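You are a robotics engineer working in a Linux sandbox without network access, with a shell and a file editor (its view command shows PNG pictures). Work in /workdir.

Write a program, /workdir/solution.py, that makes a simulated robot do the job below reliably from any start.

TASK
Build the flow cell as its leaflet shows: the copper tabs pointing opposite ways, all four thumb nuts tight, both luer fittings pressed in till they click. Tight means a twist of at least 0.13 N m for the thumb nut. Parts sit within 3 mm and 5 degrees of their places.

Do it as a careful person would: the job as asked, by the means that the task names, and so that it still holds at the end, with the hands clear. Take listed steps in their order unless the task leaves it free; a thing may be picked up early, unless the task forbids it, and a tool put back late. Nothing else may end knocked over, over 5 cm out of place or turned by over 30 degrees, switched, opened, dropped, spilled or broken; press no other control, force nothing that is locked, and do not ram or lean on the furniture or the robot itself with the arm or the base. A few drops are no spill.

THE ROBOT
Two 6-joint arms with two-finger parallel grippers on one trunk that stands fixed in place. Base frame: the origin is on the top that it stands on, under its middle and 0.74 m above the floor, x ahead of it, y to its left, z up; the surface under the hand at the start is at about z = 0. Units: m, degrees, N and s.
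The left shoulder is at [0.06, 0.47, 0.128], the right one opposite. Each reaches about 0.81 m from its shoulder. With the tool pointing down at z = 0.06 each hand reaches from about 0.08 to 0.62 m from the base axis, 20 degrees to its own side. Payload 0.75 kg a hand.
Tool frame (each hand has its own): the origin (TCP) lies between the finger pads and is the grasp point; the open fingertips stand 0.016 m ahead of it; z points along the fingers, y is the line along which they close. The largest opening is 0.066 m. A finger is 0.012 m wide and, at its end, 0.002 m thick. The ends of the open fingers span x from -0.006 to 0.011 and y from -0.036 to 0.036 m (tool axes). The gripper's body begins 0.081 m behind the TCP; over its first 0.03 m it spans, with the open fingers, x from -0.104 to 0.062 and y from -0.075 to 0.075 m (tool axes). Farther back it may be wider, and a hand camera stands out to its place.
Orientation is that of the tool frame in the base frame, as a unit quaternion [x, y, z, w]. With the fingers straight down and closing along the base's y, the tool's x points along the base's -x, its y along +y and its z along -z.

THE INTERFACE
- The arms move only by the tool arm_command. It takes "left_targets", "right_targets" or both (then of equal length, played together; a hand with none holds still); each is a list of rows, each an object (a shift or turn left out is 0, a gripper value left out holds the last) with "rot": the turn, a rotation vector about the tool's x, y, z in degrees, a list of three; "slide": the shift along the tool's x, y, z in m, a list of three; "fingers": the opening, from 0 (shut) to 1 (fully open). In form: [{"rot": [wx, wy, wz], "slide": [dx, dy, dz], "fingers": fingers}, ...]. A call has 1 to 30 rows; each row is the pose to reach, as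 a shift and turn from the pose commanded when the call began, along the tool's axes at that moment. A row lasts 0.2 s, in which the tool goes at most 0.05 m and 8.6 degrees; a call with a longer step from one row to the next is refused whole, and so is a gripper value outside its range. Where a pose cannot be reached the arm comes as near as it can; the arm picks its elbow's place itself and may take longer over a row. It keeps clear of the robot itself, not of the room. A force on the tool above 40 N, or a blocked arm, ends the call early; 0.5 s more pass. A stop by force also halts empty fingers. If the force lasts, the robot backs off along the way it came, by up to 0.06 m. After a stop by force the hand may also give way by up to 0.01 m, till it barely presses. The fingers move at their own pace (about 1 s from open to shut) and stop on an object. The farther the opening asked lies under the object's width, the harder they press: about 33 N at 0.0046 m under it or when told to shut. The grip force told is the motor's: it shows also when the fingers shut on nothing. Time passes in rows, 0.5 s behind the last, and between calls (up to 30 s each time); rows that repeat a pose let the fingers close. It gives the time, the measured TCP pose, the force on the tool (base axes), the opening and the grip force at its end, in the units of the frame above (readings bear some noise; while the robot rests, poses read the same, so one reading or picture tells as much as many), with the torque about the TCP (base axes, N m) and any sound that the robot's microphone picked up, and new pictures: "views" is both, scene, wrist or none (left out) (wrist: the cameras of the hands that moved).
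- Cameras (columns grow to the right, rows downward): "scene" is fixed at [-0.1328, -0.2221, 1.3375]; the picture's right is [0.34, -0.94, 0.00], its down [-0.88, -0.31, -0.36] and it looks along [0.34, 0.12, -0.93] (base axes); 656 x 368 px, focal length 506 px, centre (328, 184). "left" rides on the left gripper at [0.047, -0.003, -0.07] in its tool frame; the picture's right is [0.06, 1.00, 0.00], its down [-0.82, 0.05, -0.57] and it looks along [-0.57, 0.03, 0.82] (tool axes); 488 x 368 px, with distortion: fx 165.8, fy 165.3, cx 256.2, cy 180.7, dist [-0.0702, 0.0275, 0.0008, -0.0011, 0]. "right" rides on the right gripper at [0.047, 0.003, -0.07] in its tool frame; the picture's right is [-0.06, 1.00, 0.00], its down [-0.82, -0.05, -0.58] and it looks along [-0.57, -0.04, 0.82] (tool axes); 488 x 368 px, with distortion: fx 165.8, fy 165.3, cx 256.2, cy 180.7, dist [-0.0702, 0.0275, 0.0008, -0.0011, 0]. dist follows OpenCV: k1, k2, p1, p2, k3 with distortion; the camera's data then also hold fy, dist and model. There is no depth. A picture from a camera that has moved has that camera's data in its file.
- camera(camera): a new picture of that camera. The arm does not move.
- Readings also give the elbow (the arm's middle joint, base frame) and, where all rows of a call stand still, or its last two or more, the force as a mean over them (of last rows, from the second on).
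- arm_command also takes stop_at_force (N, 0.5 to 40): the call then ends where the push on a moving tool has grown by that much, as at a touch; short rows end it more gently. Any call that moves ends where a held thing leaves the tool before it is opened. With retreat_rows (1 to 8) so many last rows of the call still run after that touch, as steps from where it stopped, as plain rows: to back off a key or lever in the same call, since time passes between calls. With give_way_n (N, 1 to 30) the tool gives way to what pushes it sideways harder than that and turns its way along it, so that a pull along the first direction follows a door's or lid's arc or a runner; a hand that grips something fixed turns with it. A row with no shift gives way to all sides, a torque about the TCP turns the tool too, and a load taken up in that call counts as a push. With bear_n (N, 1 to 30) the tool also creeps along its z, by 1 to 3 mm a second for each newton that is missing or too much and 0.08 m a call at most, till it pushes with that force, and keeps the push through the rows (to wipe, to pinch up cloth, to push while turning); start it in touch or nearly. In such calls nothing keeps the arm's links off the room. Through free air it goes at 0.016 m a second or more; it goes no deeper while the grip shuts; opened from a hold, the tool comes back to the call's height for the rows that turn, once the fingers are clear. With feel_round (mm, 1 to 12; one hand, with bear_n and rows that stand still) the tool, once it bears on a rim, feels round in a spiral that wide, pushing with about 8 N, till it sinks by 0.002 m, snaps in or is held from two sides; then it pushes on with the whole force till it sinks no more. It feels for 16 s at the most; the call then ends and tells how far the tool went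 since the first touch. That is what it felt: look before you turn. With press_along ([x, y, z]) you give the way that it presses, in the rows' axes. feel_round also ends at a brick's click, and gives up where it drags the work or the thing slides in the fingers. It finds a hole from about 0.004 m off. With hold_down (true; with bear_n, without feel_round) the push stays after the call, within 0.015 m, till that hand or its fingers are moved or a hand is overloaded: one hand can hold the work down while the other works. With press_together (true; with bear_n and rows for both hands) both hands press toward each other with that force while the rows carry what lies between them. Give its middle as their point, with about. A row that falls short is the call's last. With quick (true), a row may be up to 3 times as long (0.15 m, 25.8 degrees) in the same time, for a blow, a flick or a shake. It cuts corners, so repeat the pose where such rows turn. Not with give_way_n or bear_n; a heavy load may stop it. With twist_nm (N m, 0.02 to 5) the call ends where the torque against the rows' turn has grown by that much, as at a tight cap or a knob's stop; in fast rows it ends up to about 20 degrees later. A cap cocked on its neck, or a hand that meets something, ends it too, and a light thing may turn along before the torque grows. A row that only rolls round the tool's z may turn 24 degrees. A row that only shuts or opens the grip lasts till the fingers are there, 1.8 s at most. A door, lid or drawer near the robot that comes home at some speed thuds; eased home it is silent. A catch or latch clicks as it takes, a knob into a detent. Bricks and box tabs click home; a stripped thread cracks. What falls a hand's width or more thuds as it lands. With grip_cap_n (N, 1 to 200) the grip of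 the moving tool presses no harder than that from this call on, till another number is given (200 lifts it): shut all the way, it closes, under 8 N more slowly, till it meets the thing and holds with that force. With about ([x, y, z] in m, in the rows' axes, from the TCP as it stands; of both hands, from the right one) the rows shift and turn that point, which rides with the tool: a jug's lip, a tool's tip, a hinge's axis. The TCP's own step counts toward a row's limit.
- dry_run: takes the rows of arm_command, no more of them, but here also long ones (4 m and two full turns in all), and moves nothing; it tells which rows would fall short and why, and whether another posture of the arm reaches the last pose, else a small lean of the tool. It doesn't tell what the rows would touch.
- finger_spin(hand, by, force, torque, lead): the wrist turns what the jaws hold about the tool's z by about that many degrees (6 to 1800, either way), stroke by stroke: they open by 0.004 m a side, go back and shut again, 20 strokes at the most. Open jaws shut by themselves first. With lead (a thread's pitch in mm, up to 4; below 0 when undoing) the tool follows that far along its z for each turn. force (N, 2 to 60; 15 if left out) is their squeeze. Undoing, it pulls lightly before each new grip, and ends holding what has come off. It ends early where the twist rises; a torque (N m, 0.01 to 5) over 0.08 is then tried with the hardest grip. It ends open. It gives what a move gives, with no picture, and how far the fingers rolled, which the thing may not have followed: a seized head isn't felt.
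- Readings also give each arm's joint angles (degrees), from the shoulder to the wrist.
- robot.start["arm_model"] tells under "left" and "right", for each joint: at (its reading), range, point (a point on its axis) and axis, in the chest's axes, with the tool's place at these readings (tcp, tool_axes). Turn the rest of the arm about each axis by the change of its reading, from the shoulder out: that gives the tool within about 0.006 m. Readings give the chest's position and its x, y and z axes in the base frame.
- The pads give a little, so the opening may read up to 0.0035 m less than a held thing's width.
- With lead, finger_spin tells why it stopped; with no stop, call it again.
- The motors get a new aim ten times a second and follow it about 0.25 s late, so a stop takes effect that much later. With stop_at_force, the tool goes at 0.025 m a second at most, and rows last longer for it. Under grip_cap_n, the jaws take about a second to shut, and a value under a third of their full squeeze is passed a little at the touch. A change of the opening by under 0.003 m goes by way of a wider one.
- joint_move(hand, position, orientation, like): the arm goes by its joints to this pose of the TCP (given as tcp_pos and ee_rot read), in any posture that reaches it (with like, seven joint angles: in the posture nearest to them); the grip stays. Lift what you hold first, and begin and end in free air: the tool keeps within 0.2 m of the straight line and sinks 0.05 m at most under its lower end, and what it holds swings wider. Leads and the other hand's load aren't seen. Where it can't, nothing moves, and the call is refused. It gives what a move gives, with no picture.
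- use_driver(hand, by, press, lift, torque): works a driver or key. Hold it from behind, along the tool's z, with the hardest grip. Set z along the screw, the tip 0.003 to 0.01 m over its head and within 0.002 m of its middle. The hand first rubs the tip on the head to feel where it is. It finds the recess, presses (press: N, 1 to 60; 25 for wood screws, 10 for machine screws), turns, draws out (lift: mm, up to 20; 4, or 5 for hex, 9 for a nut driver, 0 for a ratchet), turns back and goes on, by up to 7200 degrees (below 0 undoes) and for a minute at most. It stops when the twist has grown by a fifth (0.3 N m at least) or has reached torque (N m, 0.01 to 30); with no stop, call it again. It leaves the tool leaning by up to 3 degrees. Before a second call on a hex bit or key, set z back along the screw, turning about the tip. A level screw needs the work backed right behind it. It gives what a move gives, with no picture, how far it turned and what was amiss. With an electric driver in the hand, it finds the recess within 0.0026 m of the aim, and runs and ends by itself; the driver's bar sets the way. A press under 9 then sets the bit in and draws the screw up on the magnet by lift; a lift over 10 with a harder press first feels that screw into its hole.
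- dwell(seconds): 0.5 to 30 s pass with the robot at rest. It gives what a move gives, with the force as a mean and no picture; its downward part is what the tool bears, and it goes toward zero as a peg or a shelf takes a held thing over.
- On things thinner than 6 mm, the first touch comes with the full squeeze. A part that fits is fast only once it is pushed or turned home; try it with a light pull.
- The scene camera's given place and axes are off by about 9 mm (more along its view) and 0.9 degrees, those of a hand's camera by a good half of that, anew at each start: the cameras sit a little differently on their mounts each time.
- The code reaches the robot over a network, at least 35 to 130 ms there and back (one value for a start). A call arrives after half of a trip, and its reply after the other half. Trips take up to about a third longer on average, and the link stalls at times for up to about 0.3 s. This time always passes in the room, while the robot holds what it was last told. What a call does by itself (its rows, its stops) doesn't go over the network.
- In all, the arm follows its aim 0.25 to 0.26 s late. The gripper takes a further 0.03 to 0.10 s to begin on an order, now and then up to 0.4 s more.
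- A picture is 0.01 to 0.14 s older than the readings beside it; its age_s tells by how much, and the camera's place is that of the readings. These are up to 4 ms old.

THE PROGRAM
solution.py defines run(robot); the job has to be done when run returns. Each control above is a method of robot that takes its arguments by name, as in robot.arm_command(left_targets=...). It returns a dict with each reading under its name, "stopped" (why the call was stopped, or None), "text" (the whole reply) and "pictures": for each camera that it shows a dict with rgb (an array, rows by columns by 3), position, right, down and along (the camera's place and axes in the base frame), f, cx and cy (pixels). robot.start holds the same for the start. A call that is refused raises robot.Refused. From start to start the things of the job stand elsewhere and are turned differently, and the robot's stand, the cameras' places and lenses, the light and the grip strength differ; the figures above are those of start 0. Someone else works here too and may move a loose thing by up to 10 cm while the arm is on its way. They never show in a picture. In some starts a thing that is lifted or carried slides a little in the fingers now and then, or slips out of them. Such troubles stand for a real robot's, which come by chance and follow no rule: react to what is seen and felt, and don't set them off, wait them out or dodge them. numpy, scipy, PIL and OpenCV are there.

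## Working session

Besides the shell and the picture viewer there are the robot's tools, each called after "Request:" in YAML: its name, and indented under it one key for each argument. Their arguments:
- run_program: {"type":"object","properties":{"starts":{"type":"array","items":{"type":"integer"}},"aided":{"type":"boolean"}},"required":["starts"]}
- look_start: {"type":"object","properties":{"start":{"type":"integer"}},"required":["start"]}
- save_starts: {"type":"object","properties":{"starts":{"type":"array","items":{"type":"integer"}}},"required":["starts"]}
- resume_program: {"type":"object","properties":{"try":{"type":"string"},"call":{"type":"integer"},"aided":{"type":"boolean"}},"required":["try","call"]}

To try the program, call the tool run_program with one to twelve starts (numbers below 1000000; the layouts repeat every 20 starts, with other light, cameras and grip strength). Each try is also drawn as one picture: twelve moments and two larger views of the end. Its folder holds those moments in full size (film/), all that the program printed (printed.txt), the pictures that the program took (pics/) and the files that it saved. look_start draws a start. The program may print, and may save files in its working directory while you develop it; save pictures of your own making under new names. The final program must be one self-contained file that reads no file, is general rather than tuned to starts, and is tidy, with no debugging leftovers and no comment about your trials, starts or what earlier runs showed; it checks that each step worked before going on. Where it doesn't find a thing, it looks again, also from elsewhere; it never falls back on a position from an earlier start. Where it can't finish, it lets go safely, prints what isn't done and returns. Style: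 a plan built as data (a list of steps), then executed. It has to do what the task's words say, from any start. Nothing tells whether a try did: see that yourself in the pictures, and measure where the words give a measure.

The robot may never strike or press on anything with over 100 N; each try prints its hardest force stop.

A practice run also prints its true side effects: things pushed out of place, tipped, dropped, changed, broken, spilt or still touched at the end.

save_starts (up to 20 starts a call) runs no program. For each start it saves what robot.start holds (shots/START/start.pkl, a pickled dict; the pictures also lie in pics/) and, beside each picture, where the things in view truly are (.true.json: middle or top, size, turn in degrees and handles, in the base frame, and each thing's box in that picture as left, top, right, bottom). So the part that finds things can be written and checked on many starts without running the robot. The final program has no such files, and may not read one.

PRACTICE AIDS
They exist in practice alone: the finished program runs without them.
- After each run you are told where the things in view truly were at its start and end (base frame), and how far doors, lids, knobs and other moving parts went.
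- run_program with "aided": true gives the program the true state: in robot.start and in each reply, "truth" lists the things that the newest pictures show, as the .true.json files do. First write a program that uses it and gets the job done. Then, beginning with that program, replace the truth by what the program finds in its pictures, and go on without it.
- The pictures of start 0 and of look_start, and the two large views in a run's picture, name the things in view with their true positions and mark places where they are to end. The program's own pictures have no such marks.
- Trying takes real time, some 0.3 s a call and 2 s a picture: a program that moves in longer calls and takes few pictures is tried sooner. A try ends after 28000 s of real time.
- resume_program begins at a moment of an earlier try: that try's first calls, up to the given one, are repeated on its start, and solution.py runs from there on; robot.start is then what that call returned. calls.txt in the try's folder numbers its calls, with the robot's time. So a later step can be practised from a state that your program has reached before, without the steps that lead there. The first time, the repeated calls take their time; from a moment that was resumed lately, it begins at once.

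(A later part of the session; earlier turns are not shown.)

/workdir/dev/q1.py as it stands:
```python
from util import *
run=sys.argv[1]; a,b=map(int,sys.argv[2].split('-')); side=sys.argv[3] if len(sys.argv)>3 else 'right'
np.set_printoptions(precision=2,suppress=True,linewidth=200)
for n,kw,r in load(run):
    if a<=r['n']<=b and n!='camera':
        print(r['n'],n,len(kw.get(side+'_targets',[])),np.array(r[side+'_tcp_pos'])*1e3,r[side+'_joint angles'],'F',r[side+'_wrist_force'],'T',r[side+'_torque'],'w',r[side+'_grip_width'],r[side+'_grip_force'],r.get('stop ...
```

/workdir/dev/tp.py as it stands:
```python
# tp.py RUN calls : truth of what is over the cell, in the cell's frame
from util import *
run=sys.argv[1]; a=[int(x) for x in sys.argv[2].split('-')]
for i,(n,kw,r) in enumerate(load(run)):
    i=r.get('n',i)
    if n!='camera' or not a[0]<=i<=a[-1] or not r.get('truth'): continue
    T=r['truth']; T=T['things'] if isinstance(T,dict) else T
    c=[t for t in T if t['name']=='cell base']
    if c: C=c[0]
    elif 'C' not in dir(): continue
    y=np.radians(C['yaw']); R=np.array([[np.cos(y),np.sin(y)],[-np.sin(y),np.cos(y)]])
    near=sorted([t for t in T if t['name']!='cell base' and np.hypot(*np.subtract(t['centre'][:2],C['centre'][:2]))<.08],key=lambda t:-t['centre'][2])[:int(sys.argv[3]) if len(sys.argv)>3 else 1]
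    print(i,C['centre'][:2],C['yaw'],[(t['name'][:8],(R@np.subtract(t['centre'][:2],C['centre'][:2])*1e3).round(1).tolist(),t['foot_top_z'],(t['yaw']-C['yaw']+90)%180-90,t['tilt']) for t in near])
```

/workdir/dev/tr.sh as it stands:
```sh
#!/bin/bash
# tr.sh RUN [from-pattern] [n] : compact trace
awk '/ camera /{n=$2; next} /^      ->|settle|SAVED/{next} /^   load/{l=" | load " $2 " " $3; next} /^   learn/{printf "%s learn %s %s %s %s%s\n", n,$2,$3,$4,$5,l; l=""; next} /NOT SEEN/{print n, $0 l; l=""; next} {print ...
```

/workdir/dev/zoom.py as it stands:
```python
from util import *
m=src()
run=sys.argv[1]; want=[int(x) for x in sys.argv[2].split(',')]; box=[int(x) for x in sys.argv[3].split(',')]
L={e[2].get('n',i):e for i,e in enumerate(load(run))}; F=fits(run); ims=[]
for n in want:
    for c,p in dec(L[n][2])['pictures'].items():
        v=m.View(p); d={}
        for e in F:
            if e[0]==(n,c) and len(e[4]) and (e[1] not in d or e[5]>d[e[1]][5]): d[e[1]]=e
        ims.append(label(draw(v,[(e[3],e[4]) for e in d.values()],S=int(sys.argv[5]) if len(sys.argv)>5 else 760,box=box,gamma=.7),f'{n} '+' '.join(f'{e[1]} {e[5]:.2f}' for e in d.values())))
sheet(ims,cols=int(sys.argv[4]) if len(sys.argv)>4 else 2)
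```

```bash
cd /workdir; for r in 017 018 019 020; do echo == $r; grep -v "settle\|  ->\|learn\|load\|SAVED\|camera" runs/${r}_start1/trace.txt | cut -c1-230 | tail -50; done | cut -c1-200 | head -150
```

```text
== 017
left_mean force: [0.03, -0.09, -0.25]
left_torque: [0.03, 0.0, -0.03]
left_grip_width: 0.0659
left_grip_force: 0.0
left_joint angles: [10.4, -21.8, 0.0, 107.6, -0.6, 91.8, -11.5]
left_elbow: [0.0051, 0.4794, 0.4305]
right_tcp_pos: [0.2594, -0.1578, 0.0888]
right_ee_rot: [0.713, 0.701, -0.007, -0.017]
right_wrist_force: [0.2, 1.2, -0.8]
right_mean force: [0.73, 2.29, 0.45]
right_torque: [-0.02, -0.04, 0.04]
right_grip_width: 0.0658
right_grip_force: 0.2
right_joint angles: [56.3, 8.0, 0.0, 107.4, 2.3, 64.9, 146.3]
right_elbow: [0.115, -0.3883, 0.4164]
chest position: [0.0002, -0.0001, 0.1279]
chest axes: [[1.0, 0.0, 0.0], [0.0, 1.0, 0.0], [0.0, 0.0, 1.0]]
fingers rolled: 504.0
strokes: 6
tool [  -1.7    0.2    6.6 -124.7  127.7   -1.7]
      truth cell base [0.239, -0.125, 0.041] -89.0 0 [0.0, 0.082]
      truth thumb nut [0.261, -0.161, 0.081] 34.0 0 [0.073, 0.089]
   # 22 finger_spin fingers rolled: 414.0|strokes: 7|stopped: the twist at the wrist rose to the torque asked for
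clock: 677.4
left_tcp_pos: [0.3078, 0.4268, 0.2512]
left_ee_rot: [0.19, 0.982, 0.006, 0.022]
left_wrist_force: [-1.0, -0.6, 0.2]
left_mean force: [0.04, 0.1, -0.06]
left_torque: [0.01, 0.0, -0.01]
left_grip_width: 0.0659
left_grip_force: 0.0
left_joint angles: [10.4, -21.8, 0.0, 107.6, -0.6, 91.8, -11.5]
left_elbow: [0.0051, 0.4794, 0.4305]
right_tcp_pos: [0.2587, -0.1579, 0.088]
right_ee_rot: [-0.291, 0.956, 0.01, -0.011]
right_wrist_force: [0.7, 1.8, 0.9]
right_mean force: [0.34, 1.09, -0.3]
right_torque: [-0.06, 0.02, -0.01]
right_grip_width: 0.0658
right_grip_force: 0.1
right_joint angles: [56.6, 7.9, 0.0, 107.7, 1.9, 64.7, 21.8]
right_elbow: [0.1159, -0.385, 0.4142]
chest position: [0.0002, -0.0001, 0.1279]
chest axes: [[1.0, 0.0, 0.0], [0.0, 1.0, 0.0], [0.0, 0.0, 1.0]]
fingers rolled: 414.0
strokes: 7
stopped: the twist at the wrist rose to the torque asked for
tool [ -0.9   0.8   5.3 172.1  52.6   2.5]
      truth cell base [0.239, -0.125, 0.041] -89.0 0 [0.0, 0.082]
      truth thumb nut [0.261, -0.161, 0.08] -80.0 0 [0.072, 0.088]
== 018
roll -270 went -269.3 j -134 lag -0.2 T [-4.  8. -8.] F [-1.1, -0.2, 0.3] w 0.028 0.1 t 540.0 None
roll 90 went 89.3 j -46 lag 0.8 T [1. 8. 8.] F [0.3, 2.1, 1.0] w 0.0198 13.2 t 543.7 None
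roll 90 went 89.9 j 44 lag 1.0 T [-9.  3.  7.] F [0.8, 1.9, 0.7] w 0.0198 12.4 t 545.1 None
roll 90 went 89.9 j 134 lag 0.9 T [2. 4. 6.] F [-1.5, 0.7, 0.3] w 0.0198 12.9 t 546.6 None
tool [0.5 0.3 8.5]
      truth cell base [0.239, -0.125, 0.041] -89.0 0 [0.0, 0.082]
      truth thumb nut [0.261, -0.161, 0.079] -90.0 0 [0.071, 0.087]
roll -270 went -268.8 j -134 lag -0.7 T [ 10.   2. -10.] F [-2.1, -3.8, -1.2] w 0.0278 0.0 t 550.9 None
roll 90 went 89.3 j -46 lag 0.8 T [-1. 14.  7.] F [-0.9, 0.5, 0.9] w 0.0198 13.0 t 554.4 None
roll 90 went 90.3 j 45 lag 0.6 T [-3.  8.  7.] F [1.5, 2.1, 0.2] w 0.0198 13.2 t 555.9 None
roll 90 went 89.8 j 135 lag 0.8 T [ 7. -1. 10.] F [-1.1, 1.8, -0.1] w 0.0198 12.7 t 557.3 None
tool [1.1 0.2 8. ]
      truth cell base [0.239, -0.125, 0.041] -89.0 0 [0.0, 0.082]
      truth thumb nut [0.261, -0.161, 0.078] -1.0 0 [0.07, 0.086]
roll -270 went -268.8 j -134 lag -0.8 T [ 2. -7. -6.] F [-0.1, 1.0, 0.3] w 0.0281 0.1 t 561.6 None
roll 90 went 89.0 j -46 lag 0.9 T [6. 7. 6.] F [1.0, 2.9, 0.3] w 0.0199 13.3 t 565.4 None
roll 90 went 90.1 j 44 lag 0.8 T [2. 2. 7.] F [-0.8, 0.5, 0.3] w 0.0199 13.4 t 566.8 None
roll 90 went 90.1 j 134 lag 0.8 T [ 4. 10.  3.] F [0.9, 2.5, 0.1] w 0.0199 13.6 t 568.4 None
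tool [0.6 0.1 7.3]
      truth cell base [0.239, -0.125, 0.041] -89.0 0 [0.0, 0.082]
      truth thumb nut [0.261, -0.161, 0.077] 89.0 0 [0.069, 0.085]
roll -270 went -269.0 j -134 lag -0.5 T [-5.  8. -6.] F [0.9, 0.9, 0.6] w 0.0278 0.1 t 572.6 None
roll 90 went 89.2 j -45 lag 0.7 T [ 9. 13.  7.] F [-0.8, -0.7, -0.3] w 0.02 13.1 t 576.2 None
roll 90 went 89.5 j 44 lag 1.2 T [-2. 12. 16.] F [0.7, 2.2, 2.8] w 0.0201 13.0 t 577.6 None
roll 90 went 90.8 j 135 lag 0.9 T [-8. 10.  8.] F [0.2, 7.4, -0.3] w 0.012 8.8 t 579.5 None
   NOT SEEN cell 0.09 56
tool [-11.2  -2.7   9.2]
      truth cell base [0.242, -0.129, 0.041] -94.0 0 [0.0, 0.082]
      truth thumb nut [0.261, -0.166, 0.077] -84.0 0 [0.069, 0.085]
roll -270 went -268.8 j -134 lag -0.9 T [-2.  5. -9.] F [-0.2, 1.1, -0.8] w 0.028 0.0 t 584.9 None
   # 71 arm_command stopped in row 4 (right hand): the torque grew by the amount asked; the commanded pose is now the measured one
roll 90 went 59.3 j -75 lag 0.0 T [ 1.  5. -3.] F [0.4, -0.8, -0.2] w 0.0178 12.3 t 589.0 stopped in row 4 (right hand): the torque grew by the amount asked; the commanded pose is now the measured one
   NOT SEEN cell 0.63 14
tool [10.5  6.2  5.1]
      truth cell base [0.242, -0.129, 0.041] -94.0 0 [0.0, 0.082]
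      truth thumb nut [0.261, -0.166, 0.077] -98.0 0 [0.069, 0.085]
roll 4 went 2.6 j -73 lag 1.4 T [12. -9. 30.] F [-0.7, -3.4, -0.3] w 0.0177 12.6 t 590.2 None
roll 4 went 4.3 j -68 lag 1.1 T [-8.  3. 15.] F [1.1, 0.3, 2.2] w 0.0176 13.2 t 591.8 None
roll 4 went 4.3 j -64 lag 0.8 T [-15.  10.  13.] F [0.3, -0.4, 3.7] w 0.0169 13.8 t 593.3 None
roll 4 went 4.0 j -60 lag 0.8 T [ 5. -5. 16.] F [-2.3, -6.2, 2.1] w 0.0159 13.7 t 594.9 None
roll 4 went 3.5 j -57 lag 1.2 T [ 9. -3. 14.] F [-3.6, -7.7, 3.0] w 0.0155 12.9 t 595.9 None
roll 4 went 4.2 j -52 lag 1.0 T [10.  2. 12.] F [-3.8, -7.8, 8.8] w 0.0152 13.3 t 597.0 None
roll 4 went 4.1 j -48 lag 0.9 T [ 3.  1. 25.] F [-3.1, -7.4, 6.0] w 0.0144 12.8 t 598.5 None
roll 4 went 4.0 j -44 lag 0.7 T [-19.  18.  27.] F [-3.4, -7.5, 9.3] w 0.0133 13.7 t 600.0 None
roll 4 went 3.6 j -41 lag 1.2 T [-16.  12.  25.] F [-5.0, -10.4, 10.1] w 0.0126 13.4 t 601.6 None
roll 4 went 3.9 j -37 lag 1.3 T [-1.  3. 25.] F [-6.3, -11.3, 6.7] w 0.0115 13.5 t 603.4 None
   NOT SEEN cell 0.54 52
tool [18.3  2.   5.3]
      truth cell base [0.242, -0.129, 0.041] -93.0 0 [0.0, 0.082]
      truth thumb nut [0.261, -0.166, 0.077] -102.0 0 [0.069, 0.085]
== 019
      [('cell', [0.239, -0.125, 0.041], -89.0), ('thum', [0.261, -0.161, 0.077], 89.0)]
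roll 36 went 35.3 j -100 lag 1.2 T 8 F [0.3, 2.8, 0.6] w 0.0195 29.1 xy [ 258.6 -158.3] None
roll 36 went 36.0 j -64 lag 1.3 T 10 F [1.0, 1.5, -1.5] w 0.0195 28.9 xy [ 258.5 -158.3] None
roll 36 went 36.0 j -27 lag 1.1 T 16 F [1.1, 2.3, 0.3] w 0.0193 28.9 xy [ 258.5 -158.4] None
      [('cell', [0.239, -0.125, 0.041], -89.0), ('thum', [0.261, -0.161, 0.077], -19.0)]
roll 6 went 6.0 j -21 lag 1.2 T 18 F [-1.5, -0.6, 0.3] w 0.0193 29.0 xy [ 258.5 -158.4] None
roll 6 went 5.9 j -16 lag 1.2 T 12 F [0.9, 0.8, -0.4] w 0.0193 28.9 xy [ 258.5 -158.4] None
      [('cell', [0.239, -0.125, 0.041], -89.0), ('thum', [0.261, -0.161, 0.077], -31.0)]
roll 6 went 5.8 j -10 lag 1.4 T 18 F [0.8, 1.3, 0.0] w 0.0193 29.1 xy [ 258.5 -158.4] None
roll 6 went 6.4 j -3 lag 1.1 T 20 F [-1.2, 0.2, -0.7] w 0.0193 29.0 xy [ 258.5 -158.4] None
      [('cell', [0.239, -0.125, 0.041], -89.0), ('thum', [0.261, -0.161, 0.077], -43.0)]
roll 6 went 5.5 j 2 lag 1.5 T 16 F [-1.1, -0.7, -0.1] w 0.0193 29.3 xy [ 258.4 -158.4] None
roll 6 went 5.9 j 8 lag 1.6 T 19 F [-1.1, -0.9, 0.3] w 0.0193 29.0 xy [ 258.4 -158.4] None
      [('cell', [0.239, -0.125, 0.041], -89.0), ('thum', [0.261, -0.161, 0.077], -54.0)]
roll 6 went 6.0 j 14 lag 1.5 T 19 F [-0.3, 1.8, 0.4] w 0.0193 29.2 xy [ 258.4 -158.4] None
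roll 6 went 6.2 j 20 lag 1.4 T 22 F [1.9, 1.4, 0.8] w 0.0193 28.7 xy [ 258.4 -158.4] None
      [('cell', [0.239, -0.125, 0.041], -89.0), ('thum', [0.261, -0.161, 0.077], -67.0)]
roll 6 went 5.8 j 26 lag 1.5 T 22 F [-0.9, -0.6, -0.1] w 0.0193 28.7 xy [ 258.4 -158.4] None
roll 6 went 5.9 j 32 lag 1.6 T 23 F [1.6, 4.5, 5.0] w 0.0193 29.1 xy [ 258.3 -158.4] None
      [('cell', [0.239, -0.125, 0.041], -89.0), ('thum', [0.261, -0.161, 0.077], -78.0)]
roll 6 went 6.2 j 38 lag 1.4 T 27 F [-1.0, -0.3, 0.4] w 0.0193 29.5 xy [ 258.3 -158.4] None
roll 6 went 5.8 j 44 lag 1.5 T 31 F [0.7, 2.4, 1.7] w 0.0193 29.1 xy [ 258.2 -158.4] None
      [('cell', [0.239, -0.125, 0.041], -89.0), ('thum', [0.261, -0.161, 0.077], -90.0)]
roll 6 went 6.0 j 50 lag 1.6 T 29 F [0.7, 2.5, 0.0] w 0.0193 29.2 xy [ 258.1 -158.4] None
roll 6 went 6.2 j 56 lag 1.6 T 28 F [-0.9, -0.4, 0.2] w 0.0193 28.6 xy [ 258.1 -158.3] None
      [('cell', [0.239, -0.125, 0.041], -89.0), ('thum', [0.261, -0.161, 0.077], -101.0)]
roll 6 went 6.2 j 62 lag 1.4 T 31 F [1.2, 2.2, 1.0] w 0.0193 29.2 xy [ 258.1 -158.3] None
roll 6 went 5.5 j 68 lag 1.8 T 29 F [-0.1, 1.9, -0.7] w 0.0193 28.9 xy [ 258.  -158.2] None
      [('cell', [0.239, -0.125, 0.041], -89.0), ('thum', [0.261, -0.161, 0.077], -112.0)]
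roll 6 went 6.1 j 74 lag 1.7 T 33 F [-1.7, 0.0, 1.0] w 0.0195 29.2 xy [ 257.6 -158. ] None
roll 6 went 6.4 j 80 lag 1.5 T 30 F [-0.4, 2.7, 2.8] w 0.0198 29.3 xy [ 257.  -157.7] None
      [('cell', [0.239, -0.125, 0.041], -89.0), ('thum', [0.261, -0.161, 0.077], -119.0)]
roll 6 went 6.7 j 87 lag 0.9 T 3 F [-1.8, 0.8, 0.0] w 0.0198 28.9 xy [ 256.3 -157.1] None
roll 6 went 5.4 j 92 lag 1.6 T 26 F [-1.2, 2.0, 0.6] w 0.0195 28.7 xy [ 255.7 -156.4] None
      [('cell', [0.239, -0.125, 0.041], -89.0), ('thum', [0.261, -0.161, 0.077], -120.0)]
== 020
STEP right 0.4833123956464402 160.0 [ 13.   0.  70. 150.   0.]
   NOT SEEN luer 0.1 53
      truth luer fitting [0.484, -0.066, 0.015] 59.0 0 [0.0, 0.03]
   NOT SEEN luer 0.1 52
```

```bash
cd /workdir; dev/tr.sh 022_start1 | grep -v "^ truth" | awk '/STEP stack gasket attempt 0 call 171/{p=1} /STEP screw_on 0/{p=0} p' | cut -c1-150; grep mount runs/022_*/trace.txt; cd dev; python3 q1.py 022_start1 246-262 left | cut -c1-200
```

```text
STEP stack gasket attempt 0 call 171
CHOICE gasket left 0.74 tilt 28 [409. 170. 15. 70.4 0. ] call 171
 spot gasket [409. 170. 15. 70.4 0. ] [(np.float32(0.59), array([404. , 152.5, 66.7]))]
175 learn gasket 0.81 176 innov
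CHOICE gasket left 0.74 tilt 28 [402.7 146.5 14.6 68.7 0.1] call 175
177 NOT SEEN gasket 0.41 176
TROUBLE stack gasket the gasket doesn't show from near by
STEP stack gasket attempt 1 call 178
CHOICE gasket left 0.74 tilt 28 [402.7 146.5 14.6 68.7 0.1] call 178
 spot gasket [402.7 146.5 14.6 68.7 0.1] [(np.float32(0.83), array([400.2, 141.5, 66.7]))]
180 learn gasket 0.92 176 innov
CHOICE gasket left 0.74 tilt 28 [398.4 136.3 14.6 68.8 0.5] call 180
182 learn gasket 0.84 176 innov
 at grip [ -7.2 2.2 -12.3 -0.3 -0.7 0.5]
 width 0.0566 28.8
191 learn cell 0.87 47 innov | load 0.82 182
193 NOT SEEN cell 0.13 14 | load 0.85 181
TROUBLE stack gasket the cell is out of sight
STEP stack gasket attempt 2 call 199
CHOICE gasket right 1.58 tilt 35 [394.7 132.5 14.4 70.3 0.3] call 199
 spot gasket [394.7 132.5 14.4 70.3 0.3] [(np.float32(0.87), array([404.7, 145. , 66.7]))]
203 learn gasket 1.0 176 innov
CHOICE gasket right 2.13 tilt 35 [404. 143.5 15.2 68.1 0.1] call 203
205 learn gasket 1.0 176 innov
 at grip [-4.3 2. -3.2 0.3 -0.3 -0.3]
 width 0.057 29.0
215 learn cell 0.86 59 innov | load 0.86 172
219 learn cell 0.69 27 innov | load 0.88 172
 miss [ 0.2 -1. 0.7 0.2 -0.3 -0.2] [0.4, 1.0, 3.7]
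 dip 0 [0. 0.] [0. 0.]
221 learn cell 0.88 22 innov | load 0.79 173
 miss [ 0.5 0.5 -8.8 -0.1 -0.1 -0.3] [0.4, 0.5, 2.2]
 down [-0.2 0.4 8. -0.1 -0.1 -0.2] [1.5, -0.1, 3.4]
225 learn cell 0.94 91 innov
 CHECK gasket 0.98 114 [-0.3 0. 0.5 0.3 0.1 0.1]
STEP stack graphite attempt 0 call 225
CHOICE graphite right 0.6 tilt 20 [370. 53. 15. 70.4 0. ] call 225
 spot graphite [370. 53. 15. 70.4 0. ] [(np.float32(0.64), array([357.5, 28. , 66.7]))]
228 learn graphite 0.99 143 innov
CHOICE graphite right 0.47 tilt 20 [358.7 27.9 14.9 68.5 0. ] call 228
230 learn graphite 1.0 146 innov
 at grip [-0.7 0.3 -0.1 -0. -0.1 -0.2]
 width 0.0569 28.7
237 learn cell 0.96 48 innov | load 0.96 145
240 learn cell 0.97 38 innov | load 0.94 145
 miss [-0.5 -0.4 -1.4 -0.2 -0.2 -0.4] [1.0, -0.2, 1.7]
 dip 0 [0. 0.] [0. 0.]
242 learn cell 0.96 22 innov | load 0.84 144
 miss [-0. 0.7 -7.8 -0.3 -0. 0.1] [0.5, 0.0, 2.6]
 down [ 0.2 -0.4 8.5 -0.1 0. -0.1] [-0.9, 0.1, 3.6]
246 learn cell 0.92 124 innov
 CHECK graphite 0.83 102 [ 0.1 -0.5 -1.3 0.3 0.3 -0.2]
STEP stack copper attempt 0 call 246
CHOICE copper left 0.74 tilt 28 [241. 230. 15. 69.5 0. ] call 246
 spot copper [241. 230. 15. 69.5 0. ] [(np.float32(0.75), array([226. , 200. , 67.8]))]
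250 learn copper 0.95 170 innov
CHOICE copper left 0.72 tilt 28 [226.4 190.9 14.6 70.1 0.2] call 250
253 learn copper 0.92 149 innov
 # 256 arm_command stopped in row 4 (left hand): the force on the tool passed its limit at 48 N (the readings are from after the stop); the commanded 
 at grip [ -6.8 1.9 -12.5 -0.5 -1.3 0.9]
 width 0.0571 28.5
259 NOT SEEN cell 0.24 37 | load 0.9 164
TROUBLE stack copper the base isn't where it was
STEP stack copper attempt 1 call 261
263 NOT SEEN cell 0.21 37 | load 0.94 164
TROUBLE stack copper the base isn't where it was
STEP stack copper attempt 2 call 270
CHOICE copper right 1.34 tilt 35 [222.4 190.4 13.9 71.2 0.4] call 270
 spot copper [222.4 190.4 13.9 71.2 0.4] [(np.float32(0.79), array([234.9, 210.4, 67.8]))]
274 learn copper 1.0 164 innov | load 0.94 164
CHOICE copper right 2.03 tilt 35 [234.7 208.8 15.1 68.4 0.1] call 274
276 learn copper 0.98 164 innov
 at grip [-2. 1.5 -3.4 0. 0.1 0. ]
 width 0.0573 29.1
285 NOT SEEN cell 0.4 41 | load 0.94 162
288 learn cell 0.93 64 innov | load 0.91 162
290 learn cell 0.94 50 innov | load 0.95 162
294 learn cell 0.86 26 innov | load 0.95 162
 miss [-0.4 -0.3 0.1 0. -0.1 -0.1] [-0.3, 0.6, 1.0]
 dip 0 [0. 0.] [0. 0.]
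296 learn cell 0.92 26 innov | load 0.91 162
 miss [ 0.4 0.4 -9.4 -0.3 0. 0.4] [0.4, 1.1, 2.0]
 down [ 0.5 -0.6 8.4 -0. -0. 0.3] [-0.2, 1.5, 2.8]
300 learn cell 0.87 86 innov
 CHECK copper 1.0 102 [ 0.6 -0.1 0. -0.1 0.6 0. ]
STEP stack end plate attempt 0 call 300
 candidate end plate 0.72 [325. 200. 15. 70.4 0. ]
CHOICE end plate left 0.76 tilt 28 [325. 200. 15. 70.4 0. ] call 302
 spot end plate [325. 200. 15. 70.4 0. ] [(np.float32(0.76), array([307.5, 160. , 73.3]))]
305 learn end plate 0.98 166
CHOICE end plate left 0.74 tilt 28 [306.3 162.3 15.1 71.1 0.1] call 305
308 learn end plate 0.92 166
 at grip [-4.5 2. -5.3 -0.5 -0.6 0.3]
 width 0.0578 29.0
 grope 0.43 0.81
313 NOT SEEN cell 0.2 35 | load 0.81 149
TROUBLE stack end plate the base isn't where it was
STEP stack end plate attempt 1 call 315
317 NOT SEEN cell 0.26 39 | load 0.78 149
TROUBLE stack end plate the base isn't where it was
STEP stack end plate attempt 2 call 325
CHOICE end plate right 1.26 tilt 35 [306.5 162.1 14.8 71.5 0.4] call 325
 spot end plate [306.5 162.1 14.8 71.5 0.4] [(np.float32(0.61), array([321.5, 174.6, 66.7]))]
329 learn end plate 0.99 166 | load 0.77 149
CHOICE end plate right 1.73 tilt 35 [320.7 174.3 15. 68.6 0.1] call 329
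331 learn end plate 0.86 166
 at grip [-1.4 -1.5 -0.4 -0.1 -0.1 -0.1]
 width 0.0575 28.9
338 learn cell 0.82 20 innov | load 0.82 143
341 learn cell 0.84 20 innov | load 0.86 143
 miss [-0.6 0.3 -0.1 -0.1 0.2 -0. ] [-1.0, 0.9, -0.7]
 dip 0 [0. 0.] [0. 0.]
343 learn cell 0.82 16 innov | load 0.86 143
 miss [-0. -0.8 -8.4 0.3 0.4 -0.1] [-0.3, 1.6, -0.4]
 down [-0.1 -0.6 1.5 0. 0.3 -0.2] [-0.2, -0.4, -0.7]
347 learn cell 0.83 23 innov
 CHECK end plate 0.76 114 [-0. -0. -0. -0.1 0.1 -0. ]
runs/022_start1/trace.txt:mount [ 49.7  -0.  -66.  -27.1 -28.1  90.8]
runs/022_start1/trace.txt:mount [ 45.5  -2.7 -60.6 -28.4 -26.4  83.6]
runs/022_start1/trace.txt:   # 405 arm_command stopped in row 9 (right hand): the torque grew by the amount asked; the commanded pose is now the measured one
runs/022_start1/trace.txt:   # 465 arm_command stopped in row 9 (right hand): the torque grew by the amount asked; the commanded pose is now the measured one
runs/022_start1/trace.txt:   # 557 arm_command stopped in row 11 (right hand): the torque grew by the amount asked; the commanded pose is now the measured one
runs/022_start1/trace.txt:   # 618 arm_command stopped in row 10 (right hand): the torque grew by the amount asked; the commanded pose is now the measured one
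runs/022_start12/trace.txt:mount [ 44.8   3.9 -65.1 -26.5 -29.1  90.2]
runs/022_start12/trace.txt:mount [ 39.7  -1.  -66.3 -28.2 -26.3  83.9]
runs/022_start19/trace.txt:mount [ 48.3   1.2 -81.2 -26.9 -28.4  90.4]
runs/022_start19/trace.txt:mount [ 47.5   1.4 -63.3 -27.9 -26.7  84.5]
runs/022_start6/trace.txt:mount [ 46.7   4.5 -73.3 -27.4 -28.7  90.4]
runs/022_start6/trace.txt:mount [ 46.7  -2.  -59.5 -28.  -26.8  84.7]
247 arm_command 0 [314.9 433.7 243.6] [9.3, -19.9, 0.0, 107.4, -1.5, 91.4, -1.8] F [0.3, 0.7, 0.2] T [0.0, 0.01, 0.0] w 0.0659 0.1 None None
248 arm_command 20 [250.  254.2 130.4] [31.2, -14.0, 0.0, 128.3, 28.6, 63.8, -94.8] F [-4.0, 3.5, -0.9] T [0.08, 0.09, -0.02] w 0.0659 0.1 None None
249 arm_command 1 [250.1 254.1 130.5] [31.3, -14.0, 0.0, 128.2, 28.6, 63.8, -94.8] F [-3.2, 2.6, -1.3] T [0.02, 0.07, -0.01] w 0.0659 0.0 None None
251 arm_command 4 [226.9 198.2 117.9] [44.6, -10.0, 0.0, 126.7, 27.6, 55.7, -82.4] F [-2.7, 4.5, -0.5] T [-0.03, 0.09, -0.05] w 0.0659 0.0 None None
252 arm_command 5 [225.7 198.3  46.3] [44.6, -1.4, 0.0, 133.8, 35.0, 42.2, -94.2] F [-0.5, -0.8, 3.0] T [0.06, 0.07, -0.02] w 0.0659 0.0 None None
254 arm_command 11 [223.1 193.7  24.4] [45.4, 2.2, 0.0, 135.1, 39.2, 37.9, -99.2] F [0.1, -1.0, 3.5] T [0.07, 0.1, 0.01] w 0.0659 0.0 None None
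255 arm_command 11 [223.7 197.3  24.5] [45.0, 1.9, 0.0, 135.5, 38.7, 38.0, -99.3] F [0.0, -1.5, 2.8] T [0.13, 0.06, 0.01] w 0.0659 0.1 None None
256 arm_command 4 [224.8 197.1  20.8] [44.2, 2.5, 0.0, 136.3, 42.2, 37.0, -103.7] F [-2.4, 1.2, 1.7] T [-0.03, -0.13, 0.1] w 0.0655 0.0 stopped in row 4 (left hand): the force on the tool passed its l
257 arm_command 1 [225.6 196.8  20.8] [44.2, 2.5, 0.0, 136.2, 42.1, 36.9, -103.7] F [-1.2, 0.0, 0.7] T [0.05, 0.01, -0.01] w 0.0571 28.5 None None
258 arm_command 17 [ 358.1 -133.2  100.1] [67.6, 59.3, 0.0, 22.2, -13.8, 72.7, 15.8] F [-2.0, 6.0, 0.0] T [0.13, 0.05, -0.01] w 0.0571 29.0 None None
262 arm_command 5 [ 352.2 -136.7   93.1] [67.6, 57.2, 0.0, 27.6, -12.1, 68.6, 15.4] F [6.5, -17.1, -0.2] T [0.07, 0.05, -0.05] w 0.0571 29.0 None None
```

```bash
cd /workdir; sed -n '336,362p;464,486p' runs/022_start1/trace.txt | cut -c1-220; cd dev; python3 q1.py 022_start1 183-195 left | cut -c1-200; python3 fits.py 022_start1 191,193,259,263 - 2 600
```

```text
STEP stack gasket attempt 1 call 178
CHOICE gasket left 0.74 tilt 28 [402.7 146.5  14.6  68.7   0.1] call 178
   # 180 camera left
   spot gasket [402.7 146.5  14.6  68.7   0.1] [(np.float32(0.83), array([400.2, 141.5,  66.7]))]
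   learn gasket 0.92 176 innov [-1.3 -0.4 -1.4 -0.2 -2.   2. ] offs [-0.7 -1.4 -1.3  0.7  2.1  1.2] sd [0.3 0.1 0.4]
      -> [398.4 136.3  14.6  68.8   0.5]
CHOICE gasket left 0.74 tilt 28 [398.4 136.3  14.6  68.8   0.5] call 180
   # 182 camera left
   learn gasket 0.84 176 innov [-3.2 -0.5  1.1 -1.  -0.6 -0.3] offs [-0.9 -1.6 -0.3  2.1  1.4  1.9] sd [0.2 0.1 0.1]
      -> [394.7 132.5  14.4  70.3   0.3]
   settle 0 [ 1.6 -2.3  1.4] 0.2
   settle 1 [-1.3 -0.3 -1. ] -0.3
   settle 2 [ 0.5 -0.5  0. ] -0.1
   at grip [ -7.2   2.2 -12.3  -0.3  -0.7   0.5]
   width 0.0566 28.8
   # 188 camera left
   load 0.98 182 [-0.4  0.9  1.6 -5.7  0.3  3.9]
   # 191 camera left
   load 0.82 182 [ 0.1 -0.  -0.2  0.  -0.5 -0.1]
   learn cell 0.87 47 innov [-6.1 -1.1  2.1  0.1  0.4  1.1] offs [-0.9 -1.6 -0.2  2.1  1.6  1.6] sd [5.9 0.2 3.2]
      -> [ 402.1 -241.2   -0.   130.3    0. ]
   # 193 camera left
   load 0.85 181 [-0.1 -0.1 -0.1 -0.1  0.1 -0. ]
   NOT SEEN cell 0.13 14
TROUBLE stack gasket the cell is out of sight
SAVED 193 clock 442.2 real 493 cpu 110 {'arm_command': (129, 279), 'camera': (64, 74)}
   # 194 camera left
STEP stack copper attempt 0 call 246
CHOICE copper left 0.74 tilt 28 [241.  230.   15.   69.5   0. ] call 246
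   # 250 camera left
   spot copper [241.  230.   15.   69.5   0. ] [(np.float32(0.75), array([226. , 200. ,  67.8]))]
   learn copper 0.95 170 innov [-5.1 -0.4 -5.7  0.2 -0.7  2.1] offs [-0.9 -1.6 -1.   2.6  2.1  1.7] sd [0.4 0.1 0.5]
      -> [226.4 190.9  14.6  70.1   0.2]
CHOICE copper left 0.72 tilt 28 [226.4 190.9  14.6  70.1   0.2] call 250
   # 253 camera left
   learn copper 0.92 149 innov [-3.7 -0.7 -0.5 -0.7  0.5 -0. ] offs [-1.  -2.3 -0.   3.2  1.9  2.3] sd [0.2 0.1 0.2]
      -> [222.4 190.4  13.9  71.2   0.4]
   settle 0 [-0.5 -3.7  0.6] -0.4
   settle 1 [ 0.1 -0.1  0.5] -0.5
   # 256 arm_command stopped in row 4 (left hand): the force on the tool passed its limit at 48 N (the readings are from after the stop); the commanded pose is now the measured one
   at grip [ -6.8   1.9 -12.5  -0.5  -1.3   0.9]
   width 0.0571 28.5
   # 259 camera left
   load 0.9 164 [-1.   0.2 -0.5 -1.   0.6  0.7]
   NOT SEEN cell 0.24 37
   # 260 camera left
   load 0.9 164 [-0.  0. -0. -0.  0. -0.]
TROUBLE stack copper the base isn't where it was
SAVED 260 clock 586.1 real 612 cpu 123 {'arm_command': (179, 369), 'camera': (81, 89)}
   # 261 camera left
183 arm_command 11 [394.8 133.8  24.4] [34.9, 27.7, 0.0, 95.0, 31.1, 54.6, -95.7] F [1.0, -1.0, 2.6] T [0.1, 0.06, 0.0] w 0.066 0.0 None None
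184 arm_command 11 [391.8 135.9  22. ] [34.9, 27.8, 0.0, 95.3, 30.9, 55.0, -95.9] F [-0.1, 0.0, 2.1] T [0.09, 0.01, -0.02] w 0.066 0.0 None None
185 arm_command 11 [393.7 135.7  23. ] [34.8, 27.9, 0.0, 94.9, 30.8, 55.1, -95.7] F [-0.1, 0.0, 1.8] T [0.06, 0.06, 0.0] w 0.066 0.0 None None
186 arm_command 4 [394.8 134.9  20. ] [34.7, 28.1, 0.0, 95.4, 31.9, 54.0, -97.3] F [-4.8, 7.5, 20.4] T [0.12, -0.23, 0.21] w 0.0643 0.0 None None
187 arm_command 1 [397.9 133.3  19.7] [34.7, 28.0, 0.0, 95.7, 32.2, 52.7, -97.5] F [-3.6, 4.8, 17.4] T [0.05, -0.05, -0.08] w 0.0566 28.8 None None
189 arm_command 20 [306.1 -17.5 137.9] [64.3, 43.5, 0.0, 40.3, -3.0, 96.8, 33.3] F [-4.9, 12.8, -3.3] T [-0.01, -0.07, -0.06] w 0.0566 28.4 None None
190 arm_command 2 [306.1 -17.8 138.1] [64.3, 43.5, 0.0, 40.1, -3.0, 96.9, 33.3] F [-5.3, 11.6, -4.7] T [-0.07, -0.05, -0.06] w 0.0566 28.4 None None
192 arm_command 10 [ 350.  -136.2  107.7] [68.0, 56.7, 0.0, 26.0, -12.7, 70.5, 16.6] F [-1.9, 7.4, -0.7] T [-0.05, -0.03, 0.0] w 0.0566 28.8 None None
195 arm_command 17 [398.6 133.6  43.8] [33.9, 28.6, 0.0, 89.4, 30.6, 63.1, -94.7] F [-0.1, -0.8, 2.2] T [-0.03, 0.12, -0.01] w 0.0566 28.1 None None
```

View /workdir/tmp/a.png

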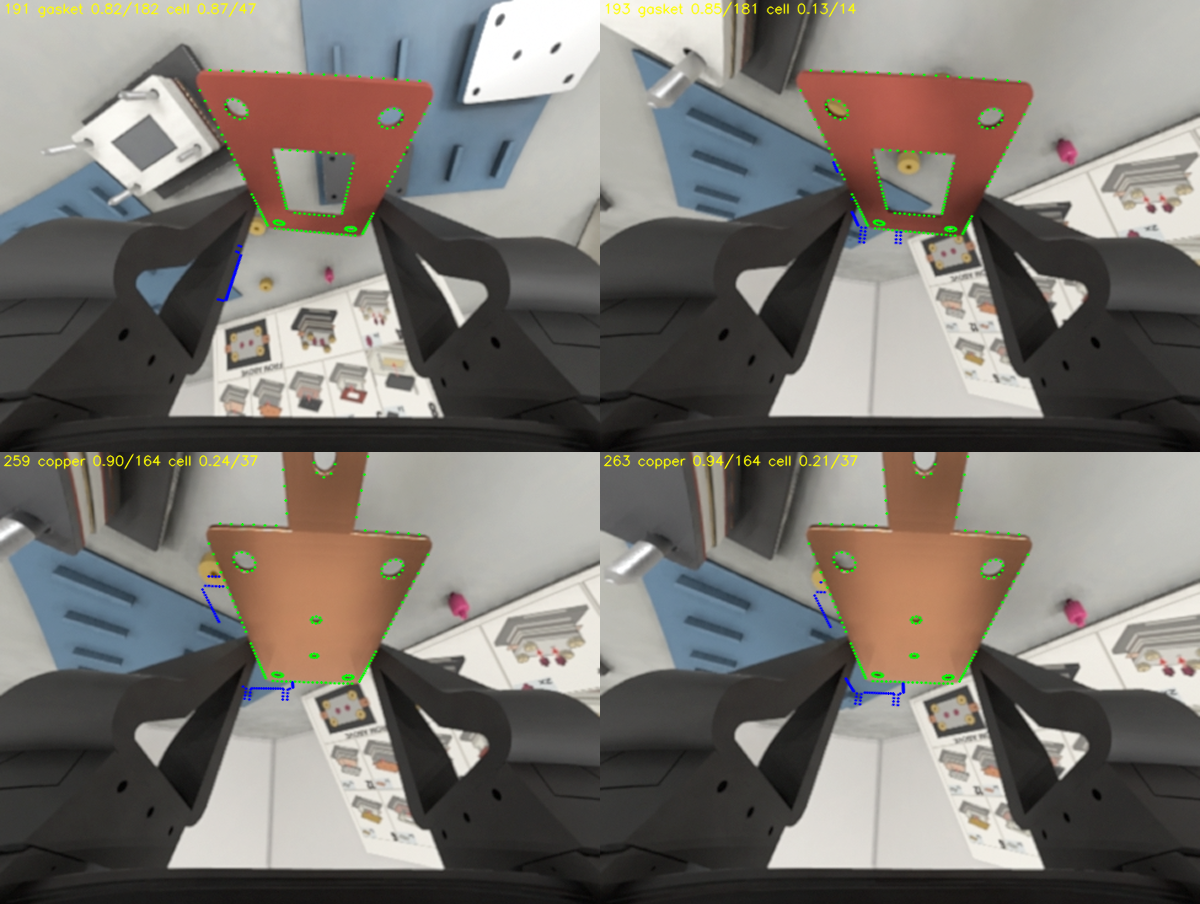

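```bash
cd /workdir; dev/tr.sh 022_start1 | grep -v "^ truth" | awk '/STEP screw_on 2 attempt 0/{p=1} /straddle right 2/{p=0} p' | cut -c1-150; echo; dev/tr.sh 022_start19 | grep -v "^ truth" | cut -c1-150 | grep -v "learn\|CHOICE\|spot\|candidate\|width\|dip 0" | head -120; cd dev; python3 fits.py 022_start1 480,483,490,510 - 2 600
```

```text
STEP screw_on 2 attempt 0 call 468
CHOICE nut right 0.07 tilt 0 [ 475. -141.3 0. -0. 0. ] call 468
 spot nut [ 475. -141.3 0. -0. 0. ] [(np.float32(0.89), array([ 468.1, -168.8, -0. ]))]
470 learn nut 0.98 56 innov
CHOICE nut right 0.01 tilt 0 [ 469.5 -168.8 -0.2 0.3 0. ] call 470
472 learn nut 0.99 56 innov
 at grip [-0.3 -0.3 0.2 -0. -0.1 0.1]
 width 0.0198 29.6
477 learn cell 0.83 44 innov | load 0.94 38
481 learn cell 0.68 37 innov | load 0.92 38
 miss [ 0. 0.7 0.4 0. -0.4 0.2] [-0.1, 1.1, 2.1]
 dip 0 [0. 0.] [0. 0.]
483 NOT SEEN cell 0.36 10 | load 0.94 38
TROUBLE screw_on 2 the cell is out of sight
STEP screw_on 2 attempt 1 call 484
 grope 0.7 0.99
486 learn cell 0.74 41 innov | load 0.99 38
488 learn cell 0.61 12 innov | load 0.95 38
 miss [ 0.1 -0.2 -0.5 0.1 -0.1 -0.2] [0.4, 0.7, 2.0]
 dip 0 [0. 0.] [0. 0.]
490 NOT SEEN cell 0.42 10 | load 0.97 38
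TROUBLE screw_on 2 the cell is out of sight
STEP screw_on 2 attempt 2 call 496
CHOICE nut right 0.02 tilt 0 [ 469.5 -168.4 -0.2 0.4 0. ] call 496
 spot nut [ 469.5 -168.4 -0.2 0.4 0. ] [(np.float32(0.89), array([ 469.5, -167. , -0. ])), (np.float32(0.46), array([ 561.6, -299. , -0. ]))]
498 learn nut 0.99 56 innov
CHOICE nut right 0.02 tilt 0 [ 469.7 -167. -0.2 0. 0. ] call 498
500 learn nut 0.98 56 innov
 at grip [-1.5 0.6 -0.2 0.2 -0.1 0.1]
 width 0.0197 28.9
506 learn cell 0.76 43 innov | load 0.97 37
510 NOT SEEN cell 0.55 36 | load 0.97 38
TROUBLE screw_on 2 the cell is out of sight
STEP screw_on 2 attempt 3 call 511
513 learn cell 0.99 41 innov | load 0.97 37
515 learn cell 0.92 36 innov | load 0.94 37
 miss [-0.1 -0.9 1.5 -0.3 -0. 0.3] [0.5, 1.2, 1.8]
 dip 0 [0. 0.] [0. 0.]
517 learn cell 0.84 10 innov | load 0.93 37
 miss [ 0.8 -0.1 -6.8 0. 0.1 -0.4] [-0.7, 0.3, 3.7]
520 learn cell 0.98 68 innov
 CHECK nut 0.99 56 [ 0.5 -0.2 -2.3 0.2 -0.1 -0. ]
523 learn cell 0.95 44 innov
526 learn cell 0.92 46 innov

STEP calibrate right attempt 0 call 0
mount [ 48.3 1.2 -81.2 -26.9 -28.4 90.4]
STEP calibrate left attempt 0 call 5
mount [ 47.5 1.4 -63.3 -27.9 -26.7 84.5]
STEP locate cell attempt 0 call 10
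STEP stack copper attempt 0 call 14
 at grip [ 0.3 -0.2 0.6 -0.3 0.1 0.2]
 miss [ 0. -0. 0.5 -0.1 -0.1 -0. ] [-0.7, 1.1, 0.8]
 miss [-1.1 0.3 -7.7 0.5 0.3 0.2] [0.1, 2.1, 1.8]
 down [-1.4 -0.2 10.3 0.2 0.2 0.2] [-0.1, 2.1, 1.4]
 CHECK copper 0.91 134 [ 0.7 0.4 0.1 0.5 -0.1 0. ]
STEP stack graphite attempt 0 call 36
 at grip [-0.1 0.4 0.2 -0. 0.2 -0.3]
 miss [-0.5 0.2 -0.2 -0.3 0.2 0.1] [-0.7, 1.5, 3.0]
 miss [-0.1 1.2 -8.3 1.1 -0.3 0.5] [-0.6, 0.5, 5.5]
 down [-0.1 1.3 9.3 -0.1 0.2 0.5] [-0.5, -1.5, 5.2]
 CHECK graphite 0.52 113 [ 0.5 0.6 2.6 2.4 -7.4 1. ]
STEP stack gasket attempt 0 call 58
 at grip [-1.9 -0.2 -6.7 -0.1 -0.2 0.4]
 # 69 arm_command stopped in row 1 (left hand): the force on the tool passed its limit at 40 N (the readings are from after the stop); the commanded p
TROUBLE stack gasket the fingers didn't get hold of the gasket
STEP stack gasket attempt 1 call 70
 at grip [-1.3 0.1 -6.5 0. -0.2 0.3]
 grope 0.41 0.97
86 NOT SEEN cell 0.52 63 | load 0.95 182
TROUBLE stack gasket the cell is out of sight
STEP stack gasket attempt 2 call 91
 at grip [-1.8 -0.1 -6.3 -0.2 -0.1 0.2]
 grope 0.35 0.95
100 NOT SEEN cell 0.52 55 | load 0.95 182
105 NOT SEEN cell 0.6 54 | load 0.93 182
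TROUBLE stack gasket the cell is out of sight
STEP stack gasket attempt 3 call 106
108 NOT SEEN cell 0.61 53 | load 0.95 182
 miss [ 1. 0.8 -5.6 0.2 -0.2 0.3] [0.8, -1.4, 2.4]
 miss [-0.6 0.3 0.6 0. 0.2 0. ] [0.1, -0.3, 2.2]
 miss [-1.7 -0.2 -3.3 -0.5 -0.1 -0.1] [3.3, -3.6, 8.8]
 dip 1 [0.7 0.1] [-0. 0.]
 miss [-0.6 -0.6 -7.8 -0.2 0.5 0. ] [1.4, -1.4, 3.2]
 down [-1.1 -0.7 14.8 -0.4 0.6 0.1] [0.9, 1.8, 12.4]
 CHECK gasket 0.99 161 [ 2.6 -1.6 7.9 -9.6 2.7 0.3]
STEP stack frame attempt 0 call 131
 at grip [-0.5 -0.6 0.2 0.2 -0.2 -0.1]
 grope 0.74 0.77
143 NOT SEEN cell 0.57 32 | load 0.74 178
 grope 0.67 0.66
 grope 0.68 0.7
146 NOT SEEN cell 0.54 130 | load 0.68 178
 grope 0.74 0.76
 grope 0.72 0.74
 miss [ 0.7 0.8 0.6 0.1 -0.3 0.6] [0.1, 2.1, 2.3]
 miss [ 0.8 -0.3 1.1 -1. -0.6 0.2] [-0.1, 3.0, 14.9]
 dip 1 [-0.3 0.1] [-0. 0.]
 miss [-1.1 -0.9 -9.5 0.4 -0. -0.2] [-0.1, 0.8, 2.1]
 down [-1. -0.9 3.3 0.2 0.5 0. ] [0.5, -1.7, 4.3]
 CHECK frame 0.84 141 [-0.2 -0.7 1.5 0.3 1.3 -0. ]
STEP stack membrane attempt 0 call 163
 at grip [-0.9 0.1 -1. -0.1 0.2 0. ]
 miss [ 0.1 -0.1 1.5 0.1 0.1 -0. ] [0.6, 1.2, 2.2]
 miss [ 0.6 -0.7 -3. 0.1 -5.6 0. ] [2.8, 1.1, 8.6]
 dip 1 [-0.2 0.3] [-0. 0.]
 miss [ 0.7 -0.3 -3. 0.4 -6. -0.2] [2.5, 2.0, 8.3]
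 dip 2 [-0.5 0.4] [ 0. -0.]
 miss [ 1.6 1.2 -9.4 0.2 -1.9 0.3] [1.9, 1.1, 4.0]
 down [ 1.7 1.4 12.8 -0. -0.2 0.4] [1.1, 1.0, 5.6]
 CHECK membrane 0.99 97 [ 0.2 -0.7 1.7 -0.8 1.6 -0.1]
STEP stack frame attempt 0 call 193
 at grip [-0.7 -0.7 -0.8 0.1 -0. 0.3]
 grope 0.56 0.98
 miss [-0.4 0.1 0.1 -0.3 0.2 0.2] [2.5, -3.7, 2.3]
 miss [ 0. 0.2 -8.9 -0.3 -0.1 -0. ] [0.7, 0.0, 2.8]
 down [-0.8 0.2 9.1 0.1 0.5 -0.2] [0.2, -1.5, 7.5]
 CHECK frame 0.98 131 [ 1.1 0.1 -0.2 0.4 0.2 -0.1]
STEP inlay felt attempt 0 call 215
 at grip [-0. -0.3 -0.6 0.3 -0.4 0. ]
 miss [ 0.7 -0.4 0.3 -0.2 0.1 0.1] [-0.4, 0.2, 2.9]
 miss [ 0.2 -0.6 -2.3 -0.2 -0. 0.3] [-0.6, 1.3, 10.3]
 CHECK felt 1.0 37 [-1.9 -0.6 6.8 -0.3 1.9 0.2]
STEP stack gasket attempt 0 call 239
TROUBLE stack gasket no gasket is to be seen
STEP stack gasket attempt 1 call 273
TROUBLE stack gasket no gasket is to be seen
STEP stack gasket attempt 2 call 302
TROUBLE stack gasket no gasket is to be seen
STEP stack gasket attempt 3 call 331
TROUBLE stack gasket no gasket is to be seen
STEP stack gasket attempt 4 call 360
TROUBLE stack gasket no gasket is to be seen
STEP stack gasket attempt 5 call 389
TROUBLE stack gasket no gasket is to be seen
```

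View /workdir/tmp/a.png

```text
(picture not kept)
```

```bash
cd /workdir; grep -n -B12 -A4 "CHECK felt" runs/022_start19/trace.txt | cut -c1-170; grep -B3 -A3 "CHECK felt" runs/022_start1/trace.txt | cut -c1-170; cd dev; python3 tp.py 022_start19 228-239 2;  python3 zoom.py 022_start19 234,236,239 150,60,370,260 3 480
```

```text
463-   learn frame 0.9 72 innov [-0.2 -0.  -0.3  0.  -0.   0. ] offs [ 0.9 -0.   0.2 -3.   1.1  1.5] sd [0.1 0.1 0.2]
464-      -> [289.1 -33.8  44.4 103.1   0.4]
465-   miss [ 0.7 -0.4  0.3 -0.2  0.1  0.1] [-0.4, 0.2, 2.9]
466-   dip 0 [0. 0.] [0. 0.]
467-   # 236 camera right
468-   load 0.95 29 [-0.2 -0.   0.1  0.  -0.1  0. ]
469-   learn frame 0.95 58 innov [ 0.1  0.1 -0.1  0.  -0.2  0. ] offs [ 0.9 -0.1  0.2 -3.   1.1  1.5] sd [0.1 0.1 0.2]
470-      -> [289.1 -33.8  44.3 103.1   0.5]
471-   miss [ 0.2 -0.6 -2.3 -0.2 -0.   0.3] [-0.6, 1.3, 10.3]
472-   # 239 camera right
473-   learn cell 0.87 122 innov [-0.5 -0.   0.8 -0.  -0.2 -0.1] offs [ 0.9 -0.   0.2 -3.   1.1  1.5] sd [0.2 0.1 0.4]
474-      -> [289.  -34.3   1.9 103.4   0.3]
475:   CHECK felt 1.0 37 [-1.9 -0.6  6.8 -0.3  1.9  0.2]
476-      truth cell base [0.293, -0.031, 0.041] -78.0 0 [0.0, 0.082]
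477-      truth carbon felt block [0.294, -0.03, 0.05] -79.0 19 [0.043, 0.058]
478-SAVED 239 clock 532.7 real 609 cpu 133 {'arm_command': (156, 355), 'camera': (83, 90)}
479-STEP stack gasket attempt 0 call 239
   # 171 camera right
   learn cell 0.98 138 innov [-0.5 -0.1  0.7 -0.1 -0.2 -0. ] offs [-0.1  0.2 -0.2 -1.3  0.7  1.3] sd [0.1 0.1 0.4]
      -> [ 240.2 -126.     2.7   89.7    0.2]
   CHECK felt 1.0 37 [-0.8  0.5  3.2 -0.1 -0.6 -0.1]
      truth cell base [0.239, -0.125, 0.041] -89.0 0 [0.0, 0.082]
      truth carbon felt block [0.239, -0.125, 0.046] -89.0 0 [0.043, 0.05]
SAVED 171 clock 396.3 real 452 cpu 100 {'arm_command': (115, 256), 'camera': (56, 67)}
229 [0.293, -0.031] -78.0 [('carbon f', [2.0, -0.4], [0.073, 0.081], 0.0, 1), ('flow fra', [-1.0, 0.2], [0.043, 0.051], 0.0, 0)]
233 [0.293, -0.031] -78.0 [('carbon f', [0.0, 0.0], [0.058, 0.067], 0.0, 1), ('flow fra', [-1.0, 0.2], [0.043, 0.051], 0.0, 0)]
236 [0.293, -0.031] -78.0 [('carbon f', [0.2, 1.0], [0.051, 0.059], 0.0, 1), ('flow fra', [-1.0, 0.2], [0.042, 0.05], 0.0, 0)]
239 [0.293, -0.031] -78.0 [('carbon f', [-0.8, 1.2], [0.043, 0.058], -1.0, 19), ('flow fra', [-1.2, -0.8], [0.043, 0.051], 0.0, 0)]
```

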